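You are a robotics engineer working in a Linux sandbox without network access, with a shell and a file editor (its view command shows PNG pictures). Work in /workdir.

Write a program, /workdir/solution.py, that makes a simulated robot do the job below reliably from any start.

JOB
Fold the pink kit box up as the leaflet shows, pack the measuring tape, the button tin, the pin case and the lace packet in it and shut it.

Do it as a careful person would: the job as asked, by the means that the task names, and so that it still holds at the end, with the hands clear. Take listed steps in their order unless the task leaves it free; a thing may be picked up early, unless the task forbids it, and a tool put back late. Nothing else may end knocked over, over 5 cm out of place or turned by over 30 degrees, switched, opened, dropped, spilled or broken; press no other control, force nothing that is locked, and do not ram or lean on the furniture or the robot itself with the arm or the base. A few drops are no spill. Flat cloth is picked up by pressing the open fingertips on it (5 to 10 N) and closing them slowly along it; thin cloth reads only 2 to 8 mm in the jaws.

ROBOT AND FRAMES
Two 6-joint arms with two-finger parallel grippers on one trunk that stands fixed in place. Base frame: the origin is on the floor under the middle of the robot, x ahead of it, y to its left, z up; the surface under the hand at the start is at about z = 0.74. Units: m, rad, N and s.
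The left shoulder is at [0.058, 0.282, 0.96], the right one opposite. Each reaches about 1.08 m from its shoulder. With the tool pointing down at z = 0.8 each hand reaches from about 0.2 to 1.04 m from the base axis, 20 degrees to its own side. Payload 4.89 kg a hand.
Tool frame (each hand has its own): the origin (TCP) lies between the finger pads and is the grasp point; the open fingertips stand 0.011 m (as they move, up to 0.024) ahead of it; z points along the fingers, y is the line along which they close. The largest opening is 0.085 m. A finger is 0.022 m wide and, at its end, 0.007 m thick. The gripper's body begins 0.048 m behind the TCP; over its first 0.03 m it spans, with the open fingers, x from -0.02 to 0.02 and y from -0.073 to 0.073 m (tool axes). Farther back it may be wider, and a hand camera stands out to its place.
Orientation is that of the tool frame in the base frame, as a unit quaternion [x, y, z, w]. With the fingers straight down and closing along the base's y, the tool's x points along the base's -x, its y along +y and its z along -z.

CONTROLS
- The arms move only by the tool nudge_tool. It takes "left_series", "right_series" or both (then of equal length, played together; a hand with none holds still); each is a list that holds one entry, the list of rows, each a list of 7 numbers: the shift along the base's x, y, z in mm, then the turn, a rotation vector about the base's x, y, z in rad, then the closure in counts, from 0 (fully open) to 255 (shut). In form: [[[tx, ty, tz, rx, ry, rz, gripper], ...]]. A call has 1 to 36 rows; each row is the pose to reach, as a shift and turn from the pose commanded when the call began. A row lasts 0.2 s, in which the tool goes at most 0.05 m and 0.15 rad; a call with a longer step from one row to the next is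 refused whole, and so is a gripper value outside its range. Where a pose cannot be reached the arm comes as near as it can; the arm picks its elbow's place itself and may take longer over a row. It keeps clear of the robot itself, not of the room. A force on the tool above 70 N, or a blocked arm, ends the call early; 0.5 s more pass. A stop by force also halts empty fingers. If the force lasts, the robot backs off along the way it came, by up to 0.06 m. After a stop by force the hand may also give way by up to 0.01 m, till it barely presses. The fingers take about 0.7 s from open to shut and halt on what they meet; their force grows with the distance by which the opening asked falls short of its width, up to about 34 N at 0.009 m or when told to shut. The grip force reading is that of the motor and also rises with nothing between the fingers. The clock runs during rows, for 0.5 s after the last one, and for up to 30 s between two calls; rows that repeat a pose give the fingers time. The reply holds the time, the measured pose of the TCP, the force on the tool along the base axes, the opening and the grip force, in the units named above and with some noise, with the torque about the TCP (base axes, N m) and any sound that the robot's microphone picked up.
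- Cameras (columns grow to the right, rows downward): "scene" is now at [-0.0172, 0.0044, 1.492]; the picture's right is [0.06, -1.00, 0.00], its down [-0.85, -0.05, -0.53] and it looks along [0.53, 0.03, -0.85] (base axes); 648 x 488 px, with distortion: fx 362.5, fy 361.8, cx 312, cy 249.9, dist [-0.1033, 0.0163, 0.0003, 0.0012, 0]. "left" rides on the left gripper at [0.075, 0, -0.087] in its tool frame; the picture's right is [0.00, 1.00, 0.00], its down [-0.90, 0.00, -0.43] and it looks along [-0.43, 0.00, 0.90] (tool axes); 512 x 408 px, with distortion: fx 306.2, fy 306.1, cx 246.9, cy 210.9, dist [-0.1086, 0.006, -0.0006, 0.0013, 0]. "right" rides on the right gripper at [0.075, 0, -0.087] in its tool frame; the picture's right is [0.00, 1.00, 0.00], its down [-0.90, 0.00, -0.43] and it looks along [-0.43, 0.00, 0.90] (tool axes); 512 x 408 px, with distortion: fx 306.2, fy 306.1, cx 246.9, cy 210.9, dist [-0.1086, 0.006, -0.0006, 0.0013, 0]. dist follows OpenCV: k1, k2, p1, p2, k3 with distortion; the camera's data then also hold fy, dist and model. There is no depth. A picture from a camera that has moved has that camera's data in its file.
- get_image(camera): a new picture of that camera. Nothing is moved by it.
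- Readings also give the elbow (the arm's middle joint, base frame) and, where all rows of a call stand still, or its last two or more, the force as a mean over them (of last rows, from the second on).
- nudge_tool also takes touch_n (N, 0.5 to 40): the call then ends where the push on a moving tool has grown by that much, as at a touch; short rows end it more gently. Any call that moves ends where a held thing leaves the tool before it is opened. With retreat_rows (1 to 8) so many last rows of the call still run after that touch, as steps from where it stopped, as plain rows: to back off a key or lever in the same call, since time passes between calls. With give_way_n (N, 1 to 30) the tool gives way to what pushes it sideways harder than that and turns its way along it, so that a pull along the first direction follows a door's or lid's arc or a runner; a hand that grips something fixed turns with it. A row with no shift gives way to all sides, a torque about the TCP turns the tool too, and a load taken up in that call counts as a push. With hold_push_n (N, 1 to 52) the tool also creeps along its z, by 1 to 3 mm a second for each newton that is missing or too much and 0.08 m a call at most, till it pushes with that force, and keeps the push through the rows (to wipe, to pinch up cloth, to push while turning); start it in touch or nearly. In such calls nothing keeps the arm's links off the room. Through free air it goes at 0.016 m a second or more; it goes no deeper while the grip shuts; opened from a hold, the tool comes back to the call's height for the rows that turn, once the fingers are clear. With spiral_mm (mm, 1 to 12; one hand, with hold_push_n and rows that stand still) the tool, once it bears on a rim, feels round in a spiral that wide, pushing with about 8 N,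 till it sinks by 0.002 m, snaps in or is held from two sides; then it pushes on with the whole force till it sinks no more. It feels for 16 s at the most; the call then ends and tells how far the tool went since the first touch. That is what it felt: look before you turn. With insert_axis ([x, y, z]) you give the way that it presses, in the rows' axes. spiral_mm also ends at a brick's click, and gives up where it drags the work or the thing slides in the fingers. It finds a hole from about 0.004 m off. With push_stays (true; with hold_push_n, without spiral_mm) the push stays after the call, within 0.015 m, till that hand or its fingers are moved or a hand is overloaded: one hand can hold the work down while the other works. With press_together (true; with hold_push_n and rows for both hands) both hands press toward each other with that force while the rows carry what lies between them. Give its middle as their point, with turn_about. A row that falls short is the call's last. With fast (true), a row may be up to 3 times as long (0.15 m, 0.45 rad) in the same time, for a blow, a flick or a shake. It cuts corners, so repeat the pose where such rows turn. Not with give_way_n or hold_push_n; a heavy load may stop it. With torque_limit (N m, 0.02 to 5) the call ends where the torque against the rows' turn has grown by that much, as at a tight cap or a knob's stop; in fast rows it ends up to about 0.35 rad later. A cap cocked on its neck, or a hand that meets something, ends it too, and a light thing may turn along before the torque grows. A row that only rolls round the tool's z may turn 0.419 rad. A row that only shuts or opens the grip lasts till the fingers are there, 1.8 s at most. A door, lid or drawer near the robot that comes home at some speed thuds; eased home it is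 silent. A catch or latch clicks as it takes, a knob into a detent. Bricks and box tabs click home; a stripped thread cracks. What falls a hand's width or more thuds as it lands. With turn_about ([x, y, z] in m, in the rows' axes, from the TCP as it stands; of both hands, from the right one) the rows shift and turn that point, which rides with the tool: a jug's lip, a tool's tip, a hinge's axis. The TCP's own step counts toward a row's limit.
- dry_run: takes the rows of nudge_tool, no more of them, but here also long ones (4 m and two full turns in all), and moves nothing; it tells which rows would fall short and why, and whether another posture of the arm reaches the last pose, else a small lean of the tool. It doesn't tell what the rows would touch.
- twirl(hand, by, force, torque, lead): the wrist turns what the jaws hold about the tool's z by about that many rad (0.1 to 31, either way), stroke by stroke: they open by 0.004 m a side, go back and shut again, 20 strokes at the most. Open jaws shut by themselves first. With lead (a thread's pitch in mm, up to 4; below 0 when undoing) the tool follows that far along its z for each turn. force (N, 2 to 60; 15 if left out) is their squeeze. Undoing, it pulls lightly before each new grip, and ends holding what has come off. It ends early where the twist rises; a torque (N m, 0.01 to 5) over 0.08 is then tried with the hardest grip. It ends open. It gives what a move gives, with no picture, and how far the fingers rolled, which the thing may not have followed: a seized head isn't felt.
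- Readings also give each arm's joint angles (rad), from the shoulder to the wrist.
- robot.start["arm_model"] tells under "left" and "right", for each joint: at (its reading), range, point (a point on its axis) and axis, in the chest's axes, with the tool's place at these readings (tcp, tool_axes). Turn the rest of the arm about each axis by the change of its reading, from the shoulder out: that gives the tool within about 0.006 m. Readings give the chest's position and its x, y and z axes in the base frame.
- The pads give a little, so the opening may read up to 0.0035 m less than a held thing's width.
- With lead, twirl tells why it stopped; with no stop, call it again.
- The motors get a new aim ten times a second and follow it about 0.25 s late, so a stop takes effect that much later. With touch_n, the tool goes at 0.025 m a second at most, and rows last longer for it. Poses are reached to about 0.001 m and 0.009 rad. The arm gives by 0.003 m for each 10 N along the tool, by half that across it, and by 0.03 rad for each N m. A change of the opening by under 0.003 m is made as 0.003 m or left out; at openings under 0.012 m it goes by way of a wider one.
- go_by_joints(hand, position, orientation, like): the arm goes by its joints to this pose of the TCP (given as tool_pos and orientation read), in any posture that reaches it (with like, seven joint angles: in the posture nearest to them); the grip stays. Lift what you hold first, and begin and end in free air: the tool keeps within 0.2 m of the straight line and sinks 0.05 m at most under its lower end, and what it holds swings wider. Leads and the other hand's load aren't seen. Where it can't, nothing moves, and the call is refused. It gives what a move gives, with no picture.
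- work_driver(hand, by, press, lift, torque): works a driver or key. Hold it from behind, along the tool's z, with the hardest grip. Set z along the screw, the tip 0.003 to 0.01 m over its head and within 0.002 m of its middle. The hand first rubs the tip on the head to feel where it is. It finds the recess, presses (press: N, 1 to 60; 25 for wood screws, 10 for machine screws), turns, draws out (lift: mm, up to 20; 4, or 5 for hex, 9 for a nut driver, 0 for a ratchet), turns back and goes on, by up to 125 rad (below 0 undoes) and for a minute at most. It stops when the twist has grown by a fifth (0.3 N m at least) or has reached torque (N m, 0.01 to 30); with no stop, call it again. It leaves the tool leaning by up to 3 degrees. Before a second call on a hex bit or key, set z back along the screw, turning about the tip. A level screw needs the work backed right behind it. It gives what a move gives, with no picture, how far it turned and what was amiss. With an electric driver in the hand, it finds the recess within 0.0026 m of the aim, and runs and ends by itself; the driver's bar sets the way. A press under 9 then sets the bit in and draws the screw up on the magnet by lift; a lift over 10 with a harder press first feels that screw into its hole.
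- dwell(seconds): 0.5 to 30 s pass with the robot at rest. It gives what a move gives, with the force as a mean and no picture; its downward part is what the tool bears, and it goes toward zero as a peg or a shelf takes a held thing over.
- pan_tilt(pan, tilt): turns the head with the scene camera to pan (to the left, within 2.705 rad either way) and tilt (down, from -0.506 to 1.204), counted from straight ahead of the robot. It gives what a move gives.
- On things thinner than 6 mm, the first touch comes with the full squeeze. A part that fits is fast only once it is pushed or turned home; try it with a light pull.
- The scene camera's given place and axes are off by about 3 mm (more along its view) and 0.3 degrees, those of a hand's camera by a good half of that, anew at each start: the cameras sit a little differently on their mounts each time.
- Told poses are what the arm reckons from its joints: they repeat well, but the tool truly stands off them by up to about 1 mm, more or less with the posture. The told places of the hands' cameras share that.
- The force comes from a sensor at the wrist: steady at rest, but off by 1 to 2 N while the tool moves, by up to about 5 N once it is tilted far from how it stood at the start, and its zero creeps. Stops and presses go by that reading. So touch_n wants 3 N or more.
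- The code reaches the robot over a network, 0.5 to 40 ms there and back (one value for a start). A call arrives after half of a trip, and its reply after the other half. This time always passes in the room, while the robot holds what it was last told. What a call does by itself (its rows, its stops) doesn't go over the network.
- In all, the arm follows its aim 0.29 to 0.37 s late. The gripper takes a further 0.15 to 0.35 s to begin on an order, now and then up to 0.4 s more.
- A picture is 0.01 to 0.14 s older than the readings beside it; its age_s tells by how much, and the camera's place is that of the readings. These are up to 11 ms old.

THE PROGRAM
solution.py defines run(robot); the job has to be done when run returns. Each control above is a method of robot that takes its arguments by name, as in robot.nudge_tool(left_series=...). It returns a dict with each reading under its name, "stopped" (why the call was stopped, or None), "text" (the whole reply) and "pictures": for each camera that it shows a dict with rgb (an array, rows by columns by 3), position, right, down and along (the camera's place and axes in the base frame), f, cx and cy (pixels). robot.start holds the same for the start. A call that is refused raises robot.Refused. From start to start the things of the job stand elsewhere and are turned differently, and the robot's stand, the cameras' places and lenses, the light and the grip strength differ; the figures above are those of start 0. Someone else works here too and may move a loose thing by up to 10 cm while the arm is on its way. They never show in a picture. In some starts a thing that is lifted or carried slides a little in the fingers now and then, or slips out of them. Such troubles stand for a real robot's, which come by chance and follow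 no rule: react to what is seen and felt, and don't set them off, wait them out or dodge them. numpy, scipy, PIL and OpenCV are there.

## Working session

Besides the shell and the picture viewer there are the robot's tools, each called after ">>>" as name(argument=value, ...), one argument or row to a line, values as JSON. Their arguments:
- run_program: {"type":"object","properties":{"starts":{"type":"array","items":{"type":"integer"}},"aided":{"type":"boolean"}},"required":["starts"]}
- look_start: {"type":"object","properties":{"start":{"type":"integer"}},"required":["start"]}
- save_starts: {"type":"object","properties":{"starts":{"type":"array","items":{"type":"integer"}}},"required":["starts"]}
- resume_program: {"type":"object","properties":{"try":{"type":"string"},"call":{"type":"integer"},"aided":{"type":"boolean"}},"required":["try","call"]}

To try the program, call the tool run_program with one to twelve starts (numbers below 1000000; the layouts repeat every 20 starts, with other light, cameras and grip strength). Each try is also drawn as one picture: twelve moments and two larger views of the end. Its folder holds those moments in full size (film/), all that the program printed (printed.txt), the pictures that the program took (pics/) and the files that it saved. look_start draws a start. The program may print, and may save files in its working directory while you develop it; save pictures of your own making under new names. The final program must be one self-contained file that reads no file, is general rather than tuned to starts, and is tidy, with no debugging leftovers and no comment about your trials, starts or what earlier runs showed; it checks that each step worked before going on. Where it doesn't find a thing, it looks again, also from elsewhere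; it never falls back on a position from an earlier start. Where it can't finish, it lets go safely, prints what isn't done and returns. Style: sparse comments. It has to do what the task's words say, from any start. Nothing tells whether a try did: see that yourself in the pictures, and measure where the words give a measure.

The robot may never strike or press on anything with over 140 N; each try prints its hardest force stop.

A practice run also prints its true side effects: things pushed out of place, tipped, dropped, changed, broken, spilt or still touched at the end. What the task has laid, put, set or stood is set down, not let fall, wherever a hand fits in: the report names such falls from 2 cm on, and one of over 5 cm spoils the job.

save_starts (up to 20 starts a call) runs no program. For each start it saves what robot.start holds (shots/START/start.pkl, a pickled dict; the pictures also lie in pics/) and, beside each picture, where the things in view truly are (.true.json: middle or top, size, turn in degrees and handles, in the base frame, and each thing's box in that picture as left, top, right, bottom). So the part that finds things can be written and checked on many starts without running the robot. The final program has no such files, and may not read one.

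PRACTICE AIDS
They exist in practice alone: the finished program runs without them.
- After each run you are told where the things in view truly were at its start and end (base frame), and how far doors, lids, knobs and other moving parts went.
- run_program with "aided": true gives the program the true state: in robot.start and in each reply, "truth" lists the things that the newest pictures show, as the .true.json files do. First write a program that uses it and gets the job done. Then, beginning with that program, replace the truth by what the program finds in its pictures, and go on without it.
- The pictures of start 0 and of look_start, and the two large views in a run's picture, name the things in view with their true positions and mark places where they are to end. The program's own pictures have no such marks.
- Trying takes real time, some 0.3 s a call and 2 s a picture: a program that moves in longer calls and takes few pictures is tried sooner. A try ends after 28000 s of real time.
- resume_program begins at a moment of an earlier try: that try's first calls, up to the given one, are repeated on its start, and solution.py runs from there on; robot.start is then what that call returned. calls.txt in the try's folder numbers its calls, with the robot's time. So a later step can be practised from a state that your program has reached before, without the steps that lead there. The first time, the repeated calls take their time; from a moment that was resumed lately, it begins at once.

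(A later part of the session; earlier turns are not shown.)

```bash
cd /workdir && cat src/f_job.py
```

```text
# ---------------------------------------------------------------- the job

class Job:
    def __init__(self, robot):
        self.robot, self.arms, self.room = robot, Arms(robot), None
        self.mounts = dict.fromkeys((*HANDS, "scene"), np.zeros(6))
        self.angles, self.slack, self.unsure, self.heights = {}, {}, [], {}
        self.held, self.clicks, self.tries = None, 0, 0
        self.todo = ["first side", "second side", "back ears", "front ears", "front wall", "near wing", "far wing",
                     "flap", "raise lid", *(item.name for item in ITEMS), "shut lid"]

    @property
    def pose(self):
        return self.arms.frame

    # -- looking

    def view(self, camera):
        return View(self.robot.get_image(camera=camera)["pictures"][camera]).remounted(self.mounts[camera])

    def expect(self, name, angle, slack):
        self.angles[name], self.slack[name] = angle, slack
        self.unsure.append(name)

    def locate(self, view, shift=128):
        """Updates the box's pose and crease angles from a picture; tells whether it was found."""
        pose, angles = search_box(view, self.pose, self.angles, shift, 30), dict(self.angles)
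        for name in self.unsure:
            angles[name] = search_angle(view, pose, angles, name)
        if self.unsure:
            pose = search_box(view, pose, angles, 16, 4)
        pose, angles, agreeing = fit_box(view, pose, angles, self.slack)
        if agreeing < 25:
            return False
        self.arms.frame, self.angles, self.unsure = pose, angles, []
        return True

    def look(self, hand, y, **viewpoint):
        """Finds the box with a hand's camera, from above its point (0, y)."""
        for attempt in range(3):
            before = self.pose
            self.arms.move({hand: [self.risen(hand), camera_over(y, **viewpoint)]}, wait=1)
            if not self.locate(self.view(hand)):
                self.withdraw()
                self.locate(self.view("scene"), 280)
            elif np.linalg.norm(self.pose[:2] - before[:2]) < 25 or self.held:
                return
        raise Stopped("the box can't be made out")

    def survey(self):
        """Finds the blank and all around it, and corrects the cameras' mounts on the blank."""
        view = View(self.robot.start["pictures"]["scene"])
        for pan, tilt in ((0.1, 1.0), (0.3, 0.9), (-0.1, 1.1), (None, None)):
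            pose, _, agreeing = fit_box(view, search_box(view, np.array([470.0, 130, 0]), {}, 280, 80), {}, {})
            if agreeing > 120 and all(find(view) is not None for find in (find_leaflet, find_tray, find_table_edge)):
                break
            if pan is None:
                raise Failed("the blank, the leaflet or the tray isn't to be seen")
            self.arms.move({hand: [Aim(np.array([500, y, 330]), DOWN, WIDEST)] for hand, y in zip(HANDS, (620, -560))})
            self.robot.pan_tilt(pan=pan, tilt=tilt)
            view = self.view("scene")
        self.arms.frame = pose
        for _ in range(3):
            views = []
            for hand, y, yaws in (("right", -10, (0, 80)), ("left", 60, (-70, 70, 0))):
                self.withdraw(OTHER[hand])
                for yaw in yaws:
                    self.arms.move({hand: [camera_over(y, yaw)]}, wait=1)
                    views.append((hand, self.view(hand)))
            mounts = self.locate(views[-1][1]) and calibrate(views, self.pose)
            if mounts:
                self.mounts.update(mounts)
                self.locate(views[-1][1].remounted(mounts["left"]))
                break
        offset = self.pose[:2] - pose[:2]
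        if np.linalg.norm(offset) < 20:
            self.mounts["scene"] = np.r_[view.axes[:, :2] @ offset, 0, 0, 0]
        view = view.remounted(self.mounts["scene"])
        self.room = Room(find_leaflet(view), find_tray(view), find_table_edge(view))
        self.note_items(view, 280)

    def note_items(self, view, shift):
        seen = {item: find_item(view, item, self.room.items.get(item, self.room.tray), shift)[0] for item in ITEMS}
        seen = {item: pose for item, pose in seen.items() if pose is not None}
        self.room.items.update(seen)
        return seen

    # -- hands

    def risen(self, hand):
        tops = [corners[:, 2].max() for corners, _ in folded(self.pose, self.angles).values()]
        return self.arms.risen(hand, max(90, max(tops) + 25 if hand == "left" else 0))

    def withdraw(self, *hands):
        """Lifts the hands off the box and takes them to their own sides."""
        paths = {}
        for hand in hands or HANDS:
            spot = [max(self.pose[0], 470), self.pose[1] + (290 if hand == "left" else -290)]
            aside = Aim(np.array([*relative(self.pose, spot), 250]), turn("z", -self.pose[2]) * DOWN, WIDEST)
            paths[hand] = [self.risen(hand), aside]
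            if self.held and self.held[0] == hand:
                self.held = None
                self.arms.settle(hand)
        self.arms.move(paths)

    def hold(self, hand, y, force=40):
        """Holds the blank down at (0, y) with one hand, while the other's camera finds it."""
        if self.held == (hand, y):
            return
        worker, opening = OTHER[hand], 60 if hand == "right" else 50
        above = y + (70 if worker == "left" else -70)
        self.withdraw()
        self.arms.move({hand: [tips((0, y, 90), LEANING[hand], opening)], worker: [camera_over(above)]}, wait=1)
        before = self.pose
        if not self.locate(self.view(worker)) or np.linalg.norm(self.pose[:2] - before[:2]) > 15:
            raise Stopped("the box isn't where it was")
        self.arms.move({hand: [tips((0, y, z), LEANING[hand], opening) for z in (90, 12)]})
        self.held = hand, y
        self.arms.press(hand, force)
        before = self.pose
        if not self.locate(self.view(worker)) or np.linalg.norm(self.pose[:2] - before[:2]) > 8:
            raise Stopped("the box isn't where it was")

    def make_room(self, *needs):
        """Slides the box by a standing wall to where the coming steps can be done, if need be."""
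        margin = self.room.margin(self.pose, NEEDS[needs[0]])
        if margin >= 8:
            return
        way = self.room.place_for(self.pose, self.angles, [NEEDS[name] for name in needs])
        if way is None or self.room.margin(way[-1], NEEDS[needs[0]]) < margin + 4:
            if margin < -2:
                raise Failed(f"no room for the {needs[0]}")
            return
        self.withdraw()
        self.look("left", 30)
        if self.angles.get("inner wall", 0) > 60:
            spot, rotation = np.array([0, -77.5]), DOWN
        else:
            x = min(SIDE, key=lambda x: abs(self.angles.get(SIDE[x], 0) - 90) + 10 * x)
            spot, rotation = np.array([91.5 * x, 0]), ACROSS["right"]
        if np.linalg.norm(way[0, :2] - self.pose[:2]) > np.linalg.norm(way[1, :2] - way[0, :2]) + 12:
            raise Stopped("the box isn't where it was")
        self.arms.move({"left": [camera_over(250)], "right": [tips((*spot, 150), rotation, 44)]})
        grip = tips((*spot, 18), rotation, 44)
        self.arms.move({"right": [tips((*spot, 90), rotation, 44), grip]})
        self.arms.move({"right": [grip._replace(opening=0)]})
        if self.arms.opening("right") > 14:
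            raise Stopped("the wall isn't between the fingers")
        self.arms.move({"right": [Aim(np.array([*relative(self.pose, placed(pose, [spot])[0]), grip.point[2]]),
                                      turn("z", pose[2] - self.pose[2]) * rotation, 0) for pose in way]}, 20, 0.08)
        self.arms.frame = way[-1]
        self.arms.move({"right": [grip._replace(opening=30)]})
        self.withdraw()
        self.look("left", 60)
        if self.room.margin(self.pose, NEEDS[needs[0]]) < -2:
            raise Stopped("the box didn't come along")

    # -- folding

    def feel_table(self, flap):
        """Height of the table as this hand reckons it, from a touch on the card by the crease."""
        self.arms.move({flap.hand: [flap.aim(4, 80), flap.aim(4, CARD + 4)]})
        for depth in (2.2, 4.2, 6.2):
            self.arms.move({flap.hand: [flap.aim(4, CARD - depth)]}, 1.4)
            if self.arms.force(flap.hand)[2] > 2.5:
                return flap.where(self.arms)[1] - CARD
        raise Stopped("no card under the fingers")

    def lift_edge(self, flap, push=14, top=45):
        """Presses one fingertip against the cut edge, draws the edge up with it, and slips the other under."""
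        hand, length, move = flap.hand, flap.length, self.arms.move
        if flap.name in self.heights:
            self.heights[flap.name] -= 0.3
            move({hand: [flap.aim(length + 7, 80)]})
        else:
            self.heights[flap.name] = self.feel_table(flap)
            move({hand: [flap.aim(4, 9), flap.aim(length + 7, 9, -3)]})
        z = self.heights[flap.name] + 1.2
        for _ in range(2):
            move({hand: [flap.aim(length + 7, z + 2, -3)]})
            move({hand: [flap.aim(length + 7, z, -3)]}, 1)
            depth = 5
            while True:
                move({hand: [flap.aim(length + 3 - depth, z, -3)]}, 1.5)
                pressure = self.arms.force(hand) @ flap.out
                if pressure >= push - 3 or depth >= 14:
                    break
                depth += min(4, (push - pressure) / 2)
            if pressure < 5:
                return
            shift = np.clip(flap.where(self.arms)[0] - 1.5 - length, -4, 4)
            flap.hinge, depth = flap.hinge + shift * flap.out, depth + shift
            edge = length - depth - 0.5
            aims = [flap.aim(edge + 3.5, z, -3, 3.5), *[flap.aim(edge + 3, z, -3, 7)] * 2,
                    flap.aim(edge, z, 0, 7), *[flap.aim(edge, z, 3, 7)] * 2]
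            for angle in np.linspace(8, top, 10)[1:]:
                c, s = cos_sin(angle)
                aims.append(flap.aim(length * c - depth - angle / 40, z + length * s - 6.5,
                                     3 * np.clip((36 - angle) / 12, 0, 1), 7 * np.clip((24 - angle) / 16, 0, 1)))
            move({hand: aims})
            if self.arms.force(hand) @ flap.out > 3:
                return
            move({hand: [flap.aim(length + 7, length * cos_sin(top)[1])]})
        raise Stopped(f"the {flap.name} slips off the fingers")

    def fold(self, flap, peak, dwell, rest, push=14):
        """Folds a flap well past its place, so that it springs back to about the angle rest."""
        hand, start = flap.hand, self.angles.get(flap.name, 0)
        try:
            if start < 60:
                self.lift_edge(flap, push)
            else:
                c, s = cos_sin(min(start, 90))
                self.arms.move({hand: [flap.aim(flap.length * c + 14, z) for z in (80, flap.length * s - 12)]})
                peak += 8 if start > 0.8 * rest else 0
        finally:
            self.expect(flap.name, rest, 6)
        self.arms.move({hand: flap.arc(91, peak)}, 10, wait=dwell)
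        self.arms.move({hand: flap.arc(70, peak)[::-2] + [flap.aim(flap.length * cos_sin(rest)[0] + 24, 80)]}, 20)

    def fold_side(self, hand, x):
        toward = 1 if hand == "left" else -1
        self.hold(OTHER[hand], -45 * toward)
        for y in (-1, 1):
            self.angles[EAR[x, y]], self.slack[EAR[x, y]] = -12, 12
        if self.angles.get(SIDE[x], 0) <= 80:
            self.fold(side_flap(hand, x), 156, 28, 86)
            self.look(hand, 25 * toward)
        if self.angles[SIDE[x]] > 96:
            # The ears can wedge the side where it was bent to.
            self.arms.move({hand: [tips((30 * x, 28 * toward, z), DOWN) for z in (90, 22)]})
            self.expect(SIDE[x], 86, 6)
            self.arms.move({hand: [tips((78 * x, 28 * toward, 22), DOWN)]}, 8)
            self.look(hand, 25 * toward)
        return 80 < self.angles[SIDE[x]] <= 96

    def first_side(self):
        options = [(self.room.margin(self.pose, side_need(hand, x)), hand, x) for hand in HANDS for x in SIDE]
        options.sort(key=lambda option: -min(option[0], 10) - 4 * (option[1] == "left") + option[2]
                     - self.angles.get(SIDE[option[2]], 0))
        for margin, hand, x in options:
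            flap, toward = side_flap(hand, x), 1 if hand == "left" else -1
            if margin < 8:
                self.withdraw()
                paths = {hand: [camera_over(25 * toward), flap.aim(55, 80), flap.aim(55, 0), flap.aim(-30, 20)],
                         OTHER[hand]: [tips((0, -45 * toward, z), LEANING[OTHER[hand]], 60) for z in (90, 0)]}
                if margin < -6 or not self.arms.can_reach(paths):
                    continue
            return self.fold_side(hand, x)
        raise Failed("neither side of the blank can be reached")

    def second_side(self):
        x = min(SIDE, key=lambda x: self.angles.get(SIDE[x], 0))
        self.make_room(SIDE[x], "back ears", "front", "near wing", "far wing", "flap", "lid")
        return self.fold_side("left", x)

    def fold_ears(self, hand, y):
        self.hold(OTHER[hand], -45 if hand == "left" else 15)
        for x in (y, -y):
            if self.angles[EAR[x, y]] > 70:
                continue
            sweep = ear_sweep(x, y, -26, 152)
            self.expect(EAR[x, y], 85, 8)
            self.arms.move({hand: [tips((0, 100 * y, 100), DOWN)]})
            self.arms.move({hand: [sweep[0]._replace(point=sweep[0].point + 60 * UP), *sweep]}, 30, wait=8)
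            sweep = ear_sweep(x, y, 152, 65)[::2]
            self.arms.move({hand: [*sweep, sweep[-1]._replace(point=sweep[-1].point + 60 * UP)]}, 30)
            if y < 0:
                # The sweep drags the side outward, and the front wall needs it upright.
                nudge = [tips((x * out, -50, z), DOWN) for out, z in ((116, 70), (116, 32), (101, 32))]
                self.arms.move({hand: nudge}, 25, wait=2)
                self.arms.move({hand: nudge[1::-1]})
        self.look(hand, 25 if hand == "left" else -55)
        return all(self.angles[EAR[x, y]] > 70 for x in SIDE)

    def back_ears(self):
        self.make_room("back ears", "front", "near wing", "far wing", "flap", "lid")
        return self.fold_ears("left", 1)

    def front_ears(self):
        self.make_room("front", "near wing", "far wing", "flap", "lid")
        return self.fold_ears("right", -1)

    def front_wall(self):
        """Raises the front wall, rolls its inner half down over the ears and clicks its tabs into the floor."""
        self.make_room("front", "near wing", "far wing", "flap", "lid")
        self.hold("left", 15)
        wall, move = Flap("right", "front wall", (0, -182), 100.5, ACROSS["right"]), self.arms.move
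        try:
            if self.angles.get("front wall", 0) < 30:
                self.lift_edge(wall, 10, 40)
            else:
                move({"right": [wall.aim(105, 120), wall.aim(105, 45), wall.aim(75, 50)]})
        finally:
            for name in ("front wall", "wall top", "inner wall"):
                self.expect(name, 90, 2)
        wall.opening = 0
        move({"right": [wall.aim(100 * c, 100 * s - 15) for c, s in map(cos_sin, (50, 60, 70, 80, 90))]}, 8)
        roll = ((-25, 86), (-42, 86), (-55, 82), (-62, 70), (-64, 58), (-64, 50), (-63, 42), (-61, 34), (-55, 25),
                (-47, 17), (-42, 17), (-36, 19))
        heard = move({"right": [wall.aim(*point) for point in roll]}, 4)
        # Leaning keeps the fingers' links off the wall's top while the tips push its foot home.
        foot = [tips((0, y, z), turn("x", -10) * ACROSS["right"], 0, (11, 0, 0))
                for y, z in ((-54, 12), (-53, 8), (-84, 8), (-60, 12))]
        heard += move({"right": [wall.aim(-44, 17), *foot[:3]]}, 3)
        heard += move({"right": [foot[3], wall.aim(-45, 70), wall.aim(-14.5, 70), wall.aim(-14.5, 56)]})
        heard += move({"right": [wall.aim(-14.5, 41)]}, 3)
        self.clicks += heard.count("click")
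        self.look("right", -55)
        if self.clicks < 2 and self.tries < 3 or abs(self.angles["front wall"] - 90) > 8:
            return False
        for name in ("front wall", "wall top", "inner wall", EAR[-1, -1], EAR[1, -1]):
            self.angles[name] = 89.5
            del self.slack[name]
        return True

    def wing(self, x):
        self.make_room(*(name for name in self.todo if name in WING.values()), "flap", "lid")
        self.hold("right", 160)
        if self.angles.get(WING[x], 0) <= 89:
            self.fold(Flap("left", WING[x], (127.5 * x, 230), 40, DOWN), 170, 20, 95)
            self.look("left", 230)
        return self.angles[WING[x]] > 89

    def lid_flap(self):
        """Folds the flap only part way: its spring against the front wall is what keeps the lid shut."""
        self.make_room("flap", "lid")
        self.hold("right", 205)
        self.fold(Flap("left", "flap", (0, 323), 40, ACROSS["left"]), 120, 0, 64, 15)
        self.look("left", 275)
        return self.angles["flap"] > 50

    def raise_lid(self):
        """Bends the back wall's crease by swinging the lid up by its flap, then leaves the lid half open."""
        self.make_room("lid")
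        self.hold("right", -10, 30)
        move, start = self.arms.move, max(0, self.angles.get("back wall", 0))
        move({"left": [flap_grip(start, 30, 100), flap_grip(start, 30, 45), flap_grip(start, 30)]})
        move({"left": [flap_grip(start)]})
        self.expect("back wall", 29, 6)
        self.slack["lid"], self.angles["lid"] = 4, 0
        try:
            move({"left": [flap_grip(a) for a in (2, 5, 10, 15, 20, 25, 30, 40, 50, 60, 70, 78, 86) if a > start]}, 20)
            move({"left": [flap_grip(a) for a in (75, 65, 55, 45, 38)]}, 35)
        finally:
            move({"left": [self.arms.here("left")._replace(opening=30)]})
        move({"left": [flap_grip(38, 30, 45)]})
        self.look("left", 100, height=400)
        return self.angles["back wall"] > 18

    # -- packing

    def over(self, point, yaw, height, opening):
        """Aim for the right hand with its closing line at a yaw on the table."""
        return tips((*relative(self.pose, point), height), turn("z", yaw - self.pose[2]) * ACROSS["right"], opening)

    def spot_item(self, item):
        """Finds an item from close above, and leaves the right hand there."""
        for _ in range(5):
            guess = self.room.items.get(item)
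            if guess is not None:
                yaw = self.room.grasp_for(item, self.pose)[0]
                self.arms.move({"right": [self.risen("right"), self.over(guess, yaw, 115, WIDEST)]}, wait=1)
                if item in self.note_items(self.view("right"), 120):
                    if np.linalg.norm(self.room.items[item][:2] - guess[:2]) < 20:
                        return
                    continue
            self.withdraw()
            if item not in self.note_items(self.view("scene"), 300):
                self.arms.move({"right": [camera_over(-110, height=430)]}, wait=1)
                self.note_items(self.view("right"), 300)
        raise Failed(f"the {item.name} isn't to be seen")

    def is_in_box(self, item):
        outline = relative(self.pose, placed(self.room.items[item], item_outline(item)))
        return bool(np.all(abs(outline - [0, 4]) < [80, 73]))

    def pack(self, item):
        move = self.arms.move
        if self.held:
            self.withdraw()
        self.spot_item(item)
        pose = self.room.items[item]
        yaw, width, gap = self.room.grasp_for(item, self.pose)
        if self.is_in_box(item) and (gap < 0 or np.linalg.norm(relative(self.pose, pose) - item.spot) < 15):
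            self.room.packed.add(item)
            return True
        spot = self.room.spot_for(item, self.pose, width)
        if spot is None:
            raise Failed(f"no room left for the {item.name}")
        wide, tight = min(width + 14, WIDEST), width - 9
        grasp = self.over(pose, yaw, 7, width)
        move({"right": [grasp._replace(point=grasp.point + 28 * UP, opening=wide)]})
        if "as much as was asked" in move({"right": [grasp._replace(opening=wide)]}, 5, touch_n=8):
            if self.arms.here("right").point[2] > grasp.point[2] + 5:
                return False
        move({"right": [self.arms.here("right")._replace(opening=tight)]})
        if abs(self.arms.opening("right") - width + 1.5) > 4.5:
            raise Stopped(f"the {item.name} isn't between the fingers")

        def above(point, height):
            return tips((*point, height), ACROSS["right"], width)._replace(opening=tight)

        here = self.arms.here("right")
        beside = distance_to(np.zeros(3), (183, 163), here.point) > 70 and here.point[1] < -140
        aims = [here._replace(point=here.point + (30 if beside else 62) * UP)]
        aims += [above((spot[0], -140), 69)] if beside else []
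        move({"right": [*aims, above(spot, 69)]}, 25, 0.12, wait=1, laden=True)
        if self.arms.opening("right") < width - 6:
            raise Stopped(f"the {item.name} has slipped out")
        in_hand = find_item(self.view("right"), item, placed(self.pose, [spot])[0], 24, 66)[0]
        if in_hand is not None:
            spot = spot - [0, np.clip(relative(self.pose, in_hand)[1] - spot[1], -15, 15)]
        move({"right": [above(spot, 69), above(spot, 30)]}, 20, laden=True)
        move({"right": [above(spot, 2)]}, 3, laden=True, touch_n=4)
        move({"right": [self.arms.here("right")._replace(opening=width + 9)]})
        self.room.items[item] = np.array([*placed(self.pose, [spot])[0], self.pose[2] + 90 * (width > item.width)])
        self.spot_item(item)
        if self.is_in_box(item):
            self.room.packed.add(item)
        return item in self.room.packed

    # -- shutting

    def shut_lid(self):
        """The left hand brings the lid over and steadies the back wall, while the right tucks the flap in."""
        move = self.arms.move
        self.make_room("lid")
        self.withdraw()
        self.look("left", 60, height=400)
        move({"left": [lid_finger(305, 230), lid_finger(305, 150), lid_finger(295, 65)]})
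        move({"right": [flap_finger(-72.5, 100), flap_finger(-72.5, 62)]})
        self.held = "right", -72.5
        self.arms.press("right", 20)
        for name, angle in (("back wall", 88), ("lid", 93), ("flap", 86)):
            self.expect(name, angle, 4)
        move({"left": [lid_finger(84 + 191 * c, 1.5 + 191 * s) for c, s in map(cos_sin, range(20, 81, 10))]
              + [on_lid(0, 120)]}, 25)
        move({"left": [on_lid(15, 105), on_lid(30, 90), on_lid(42, 78), on_lid(52), on_lid(58)]}, 12)
        self.held = None
        self.arms.settle("right")
        move({"right": [flap_finger(-110, 75), flap_finger(-115, 115)]})
        for lid, flap, along in ((62, 35, 34), (64, 60, 30), (66, 80, 29), (66, 100, 28), (69, 115, 27),
                                 (73, 116, 25), (76, 113, 23), (79, 105, 17)):
            move({"left": [on_lid(lid)], "right": [on_flap(lid, flap, along)]}, 8)
        move({"left": [on_lid(83)], "right": [flap_finger(-90, 70)]}, 8)
        move({"left": [on_lid(92)], "right": [flap_finger(-90, 90)]}, 8)
        move({"left": [lid_finger(50, 130)]})
        self.withdraw()
        self.look("left", 0, x=-110, height=260)
        return abs(self.angles["back wall"] - 90) < 10 and self.angles["back wall"] + self.angles["lid"] > 174

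    # -- the whole

    def let_go(self):
        """Opens a grip, if there is one, and takes both hands clear."""
        for hand in HANDS:
            self.arms.settle(hand)
            if self.arms.opening(hand) > self.arms.aim[hand].opening + 1.5:
                self.arms.move({hand: [self.arms.here(hand)._replace(opening=self.arms.opening(hand) + 12)]})
        self.withdraw()

    def attempt(self, name):
        steps = {"first side": self.first_side, "second side": self.second_side, "back ears": self.back_ears,
                 "front ears": self.front_ears, "front wall": self.front_wall, "flap": self.lid_flap,
                 "raise lid": self.raise_lid, "shut lid": self.shut_lid,
                 **{WING[x]: partial(self.wing, x) for x in WING},
                 **{item.name: partial(self.pack, item) for item in ITEMS}}
        stopped = False
        for self.tries in range(1, 6):
            try:
                if stopped:
                    self.let_go()
                    self.look("left", 60, height=400)
                stopped = False
                if steps[name]():
                    return
                print(f"{name}: not right yet")
            except Stopped as stop:
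                print(f"{name}: {stop}")
                stopped = True
        raise Failed(f"{name} keeps going wrong")

    def work(self):
        while self.todo:
            if self.todo[0] == "near wing" and self.room.margin(self.pose, NEEDS["near wing"]) < 8:
                self.todo.sort(key=lambda name: name != "far wing" or self.room.margin(self.pose, NEEDS[name]) < 8)
            self.attempt(self.todo[0])
            self.todo.pop(0)


def run(robot):
    job = Job(robot)
    try:
        job.survey()
        job.work()
        print("The box is folded, packed and shut.")
    except (Failed, Stopped, robot.Refused) as trouble:
        print(f"Stopped: {trouble}. Not done: {', '.join(job.todo)}.")
    try:
        job.let_go()
    except (Stopped, robot.Refused) as trouble:
        print(f"The hands couldn't be taken clear: {trouble}")
```

```bash
cd /workdir && cat src/d_arms.py src/z_dev.py
```

```text
# ---------------------------------------------------------------- moving

Aim = namedtuple("Aim", "point rotation opening")
WIDEST = 85.3
DOWN = Rotation.from_quat([0, 1, 0, 0])
ACROSS = {"left": turn("z", -90) * DOWN, "right": turn("z", 90) * DOWN}
LEANING = {"left": turn("x", -35) * ACROSS["left"], "right": turn("x", 35) * ACROSS["right"]}


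def finger_reach(opening):
    """How far the fingertips stand ahead of the tool point."""
    return np.sqrt(57 ** 2 - (opening / 2 - 5.5) ** 2) - 32.4


def tips(point, rotation, opening=0, offset=(0, 0, 0)):
    """Aim that brings a spot of the fingertips (offset from their middle, tool axes) to a point."""
    return Aim(np.asarray(point, float) - rotation.apply(finger_reach(opening) * UP + offset), rotation, opening)


def camera_over(y, yaw=0, x=0, height=350):
    rotation = turn("z", yaw) * turn("y", 13) * DOWN
    return Aim(np.array([x, y, height]) - rotation.apply([75, 0, -87]), rotation, WIDEST)


class Arms:
    """Takes the hands through aims given in a frame (x, y, yaw) on the table."""

    def __init__(self, robot):
        self.robot, self.reading, self.aim = robot, robot.start, {}
        self.frame = np.zeros(3)
        for hand in HANDS:
            self.aim[hand] = Aim(*self.measured(hand), self.opening(hand))

    def measured(self, hand):
        return np.array(self.reading[hand + "_tool_pos"]) * 1000 - TABLE, Rotation.from_quat(
            self.reading[hand + "_orientation"])

    def opening(self, hand):
        return self.reading[hand + "_opening"] * 1000

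    def force(self, hand):
        return turn("z", -self.frame[2]).apply(self.reading[hand + "_contact_force"])

    def settle(self, hand):
        self.aim[hand] = Aim(*self.measured(hand), self.aim[hand].opening)

    def here(self, hand):
        point, rotation = self.measured(hand)
        return Aim(np.array([*relative(self.frame, point), point[2]]), turn("z", -self.frame[2]) * rotation,
                   self.aim[hand].opening)

    def tip(self, hand, offset=(0, 0, 0)):
        point, rotation, opening = self.here(hand)
        return point + rotation.apply(finger_reach(opening) * UP + offset)

    def rows(self, hand, aims, step, swing):
        last, rows = self.aim[hand], []
        for point, rotation, opening in aims:
            point = np.array([*placed(self.frame, [point])[0], point[2]])
            spin = (turn("z", self.frame[2]) * rotation * last.rotation.inv()).as_rotvec()
            count = max(1, int(np.ceil(max(np.linalg.norm(point - last.point) / step, np.linalg.norm(spin) / swing))))
            rows += [Aim(last.point + (point - last.point) * share, Rotation.from_rotvec(spin * share) * last.rotation,
                         opening) for share in np.arange(1, count + 1) / count]
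            last = rows[-1]
        return rows

    def series(self, plans):
        return {hand + "_series": [[[*map(float, row.point - self.aim[hand].point),
                                     *map(float, (row.rotation * self.aim[hand].rotation.inv()).as_rotvec()),
                                     int(np.clip(round(255 * (1 - row.opening / WIDEST)), 0, 255))] for row in rows]]
                for hand, rows in plans.items()}

    def planned(self, paths, step, swing, wait=0):
        plans = {hand: self.rows(hand, aims, step, swing) for hand, aims in paths.items()}
        count = max(map(len, plans.values())) + wait
        return {hand: rows + rows[-1:] * (count - len(rows)) for hand, rows in plans.items()}

    def can_reach(self, paths):
        return "every row is in reach" in self.robot.dry_run(**self.series(self.planned(paths, 1e4, 10)))["text"]

    def move(self, paths, step=45, swing=0.14, wait=0, laden=False, **options):
        """Moves one hand or both, step mm to a row, then waits some rows. Returns the replies' text."""
        plans, text = self.planned(paths, step, swing, wait), ""
        for _ in range(30):
            batch = {hand: rows[:36] for hand, rows in plans.items()}
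            self.reading = self.robot.nudge_tool(**self.series(batch), **options)
            text += self.reading["text"]
            stop, short = self.reading["stopped"] or "", "out of reach" in self.reading["text"]
            for hand, rows in batch.items():
                self.aim[hand] = rows[-1]
                point, rotation = self.measured(hand)
                miss = np.linalg.norm(point - rows[-1].point)
                astray = miss > 2.5 or (rotation * rows[-1].rotation.inv()).magnitude() > 0.03
                unloaded = np.linalg.norm(self.force(hand)) < 2 + miss / 2
                if stop or short or "hold_push_n" in options or (astray and unloaded):
                    self.settle(hand)
            done = 36
            if "held thing" in stop and not laden:
                done = int(re.search(r"row (\d+)", stop)[1]) - 1
            elif "as much as was asked" in stop:
                return text
            elif stop or short:
                raise Stopped(stop or "out of reach")
            plans = {hand: rows[done:] for hand, rows in plans.items()}
            if not any(plans.values()):
                return text
        raise Stopped("the move keeps being stopped")

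    def press(self, hand, force):
        """Presses straight down and leaves the push on."""
        self.move({hand: [self.here(hand)] * 6}, hold_push_n=force, push_stays=True, insert_axis=[0, 0, -1])
        if self.force(hand)[2] < force / 2:
            raise Stopped("nothing to press on")

    def risen(self, hand, height):
        """Aim straight above a hand, with its fingertips at this height at least."""
        aim = self.here(hand)
        return aim._replace(point=aim.point + max(0, height - self.tip(hand)[2]) * UP)


class Flap:
    """A flap with the two fingertips that work it, in the plane square to its crease."""

    def __init__(self, hand, name, edge, length, rotation):
        self.hand, self.name, self.length, self.rotation, self.opening = hand, name, length, rotation, 40
        self.out = np.array([*PANELS[name].outward, 0.0])
        self.along = np.array([-self.out[1], abs(self.out[0]), 0])
        self.hinge = np.array([*edge, 0.0]) - length * self.out
        self.offset = np.array([-11 * np.sign(rotation.apply([1, 0, 0]) @ self.out), 0, 0])

    def aim(self, out, up, further=0, higher=0):
        """One fingertip's inner edge at (out, up) from the crease, the other's further out and higher."""
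        skew = np.cross(self.along, unit((self.opening + 5.3) * self.along + further * self.out + higher * UP))
        point = self.hinge + (out + further / 2) * self.out + (up + higher / 2) * UP
        return tips(point, Rotation.from_rotvec(skew) * self.rotation, self.opening, self.offset)

    def where(self, arms):
        point = arms.tip(self.hand, self.offset) - self.hinge
        return point @ self.out, point[2]

    def arc(self, first, last):
        """Aims that push the flap's outer face from one angle to another."""
        aims = []
        for angle in [*range(first, last, 10), last]:
            c, s = cos_sin(angle)
            if angle <= 90:
                aims.append(self.aim(self.length * c + 1.5 * s, max(1.5, self.length * s - 1.5 * c - 10.5)))
            else:
                aims.append(self.aim((self.length - 11) * c + 1.5 * s, 1.5 + (self.length - 11) * s - 1.5 * c))
        return aims


def side_flap(hand, x):
    return Flap(hand, SIDE[x], (139.5 * x, 28 if hand == "left" else -28), 48, DOWN)


def ear_sweep(x, y, first, last):
    """Aims for the shut fingers that swing an ear about its upright crease."""
    aims = []
    for angle in np.linspace(first, last, int(abs(last - first) / 15) + 2):
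        c, s = cos_sin(angle)
        beside = 1.4 + 11 * abs(c) + 7 * abs(s)
        aims.append(tips((x * (95.5 - 40 * s + beside * c), y * (78 + 40 * c + beside * s), 10), DOWN))
    return aims


def flap_grip(angle, opening=0, back=0):
    """Aim for the left hand on the lid's flap, with back wall and lid raised together by an angle."""
    c, s = cos_sin(angle)
    lean, radius = turn("x", angle - 28), 201.5 + min(1.5, angle / 2)
    return Aim(np.array([0, 81.5 + radius * c, 1.5 + radius * s]) + lean.apply((41 + back) * UP), lean * DOWN, opening)


def lid_finger(y, z):
    """Aim for the left hand's front fingertip; the other finger comes to stand behind the back wall."""
    return tips((0, y, z), turn("x", -35) * DOWN, 66, (0, -35.5, 0))


def on_lid(angle, along=None):
    c, s = cos_sin(angle)
    along = (53.6 + 1.5 * c) / s if along is None else along
    return lid_finger(81.5 - along * s + 1.5 * c, 49.5 + along * c + 1.5 * s)


def flap_finger(y, z):
    return tips((0, y, z), turn("x", 30) * ACROSS["right"], 0, (-11, 0, 0))


def on_flap(lid, flap, along):
    (c, s), (fc, fs) = cos_sin(lid), cos_sin(lid + flap)
    return flap_finger(81.5 - 153 * s - along * fs + 1.5 * fc, 49.5 + 153 * c + along * fc + 1.5 * fs)




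# ---- dev wrapper
import pickle as _pk, base64 as _b64, time as _time, traceback as _tb
np.set_printoptions(precision=1, suppress=True, linewidth=200)
_SHORT={'left side':'near side','right side':'far side','left lid wing':'near wing','right lid wing':'far wing','lid flap':'flap'}
for _a,_b in (('left','near'),('right','far')):
    for _e in ('front','back'): _SHORT[f'{_a} {_e} ear']=f'{_b} {_e} ear'
def _ab(n): return ''.join(w[0] for w in n.split())+('g' if 'wing' in n else '')
class _Spy:
    def __init__(s,robot,n0): s.r=robot; s.start=robot.start; s.Refused=robot.Refused; s.n=n0; s.truth={}; s.t=robot.start['t']; s.pic=None; s.log=open('moves.txt','w')
    def __getattr__(s,k):
        f=getattr(s.r,k)
        def call(**kw):
            r=f(**kw); s.n+=1; s.t=r.get('t',s.t)
            if k=='get_image':
                s.truth={t['name']:t for t in r.get('truth') or []}; s.pic=r['pictures'][kw['camera']]
                if _SAVE: _pk.dump((s.pic,s.truth),open('v%03d.pkl'%s.n,'wb'))
            elif k=='nudge_tool':
                ex=[l[:110] for l in r['text'].split('\n') if ('stopped' in l or 'heard' in l or 'out of reach' in l) and 'as much as' not in l]
                if ex: s.say('!',ex)
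                A=_job.arms; A.reading=r; fr=[x for x in _tb.extract_stack() if x.name not in('move','call','press')][-1]
                T={t['name']:t for t in r.get('truth') or []}
                print(s.n,'%.1f'%s.t,fr.name,*[f"{h[0]}{A.tip(h)} F{A.force(h)} o{A.opening(h):.1f}" for h in HANDS if h+'_series' in kw],
                      *[f"{_ab(_SHORT.get(n[13:],n[13:]))}={t['now']:.0f}" for n,t in T.items() if 'now' in t and n.startswith('pink')],file=s.log,flush=True)
            return r
        return call
    def say(s,*a): print(s.n,'%.0f'%s.t,*a,file=s.log,flush=True); print(s.n,'%.0f'%s.t,*a,file=_out,flush=True)
_out=open('dev.txt','w')
_locate=Job.locate
def _loc(self,view,shift=128):
    uns=list(self.unsure); pre=(self.pose.copy(),dict(self.angles),dict(self.slack),uns,dict(self.mounts)); ok=_locate(self,view,shift); T=self.robot.truth
    if _SAVE: _pk.dump(pre,open('p%03d.pkl'%self.robot.n,'wb'))
    b=T.get('pink kit box'); err=self.pose-[b['centre'][0]*1000,b['centre'][1]*1000,b['yaw']] if b else ''
    tr={_SHORT.get(n[13:],n[13:]):t['now'] for n,t in T.items() if 'now' in t and n.startswith('pink')}
    self.robot.say('see',ok,_agree[0],self.pose,err,*[f"{_ab(n)}{'*'*(n in uns)}={a:.0f}"+(f"/{tr[n]:.0f}" if n in tr else '') for n,a in self.angles.items() if n in uns or (n in tr and abs(tr[n]-a)>5)])
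    return ok
Job.locate=_loc
_fit=fit_box; _agree=[0]
def fit_box(*a):
    r=_fit(*a); _agree[0]=r[2]; return r
_fi=find_item
def find_item(view,item,guess,shift,foot=4):
    p,sc=_fi(view,item,guess,shift,foot); t=_job.robot.truth.get(item.name)
    if item.name==_job.todo[0]: _job.robot.say('item',item.name,p,'%.2f'%sc,(p-[t['centre'][0]*1000,t['centre'][1]*1000,t['yaw']+90],t['centre'][2],t['tilt']) if t and p is not None else '','box',relative(_job.pose,p) if p is not None else '')
    return p,sc
def _state(j):
    ix=lambda i:ITEMS.index(i); A=j.arms
    return dict(n=j.robot.n,job={k:getattr(j,k) for k in('mounts','angles','slack','unsure','heights','held','todo')},frame=A.frame,aim={h:(a.point,a.rotation.as_quat(),a.opening) for h,a in A.aim.items()},
        room=(j.room.leaflet,j.room.tray,j.room.edge),items={ix(i):p for i,p in j.room.items.items()},packed=[ix(i) for i in j.room.packed])
_attempt=Job.attempt
def _att(self,name):
    self.robot.say('==',name,'real %.0f'%(_time.time()-_T0)); _pk.dump(_state(self),open('state_%s.pkl'%name.replace(' ','_'),'wb'))
    if name==_UNTIL: raise SystemExit
    _attempt(self,name)
Job.attempt=_att
_print=print
def print(*a,**k):
    if 'file' not in k: _job.robot.say('PRINT',*a)
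    _print(*a,**k)
_run=run; _Job=Job; _T0=_time.time()
def Job(robot):
    global _job
    _job=_Job(robot)
    if _RESUME:
        s=_pk.loads(_b64.b64decode(_RESUME)); robot.n=s['n']; _job.__dict__.update(s['job']); _job.arms.frame=s['frame']
        _job.arms.aim={h:Aim(p,Rotation.from_quat(q),o) for h,(p,q,o) in s['aim'].items()}
        _job.room=Room(*s['room']); _job.room.items={ITEMS[i]:p for i,p in s['items'].items()}; _job.room.packed={ITEMS[i] for i in s['packed']}
        _job.survey=lambda:None
    return _job
def run(robot):
    try: _run(_Spy(robot,0))
    except SystemExit: pass
    except Exception: _print(_tb.format_exc()[-1500:])
```

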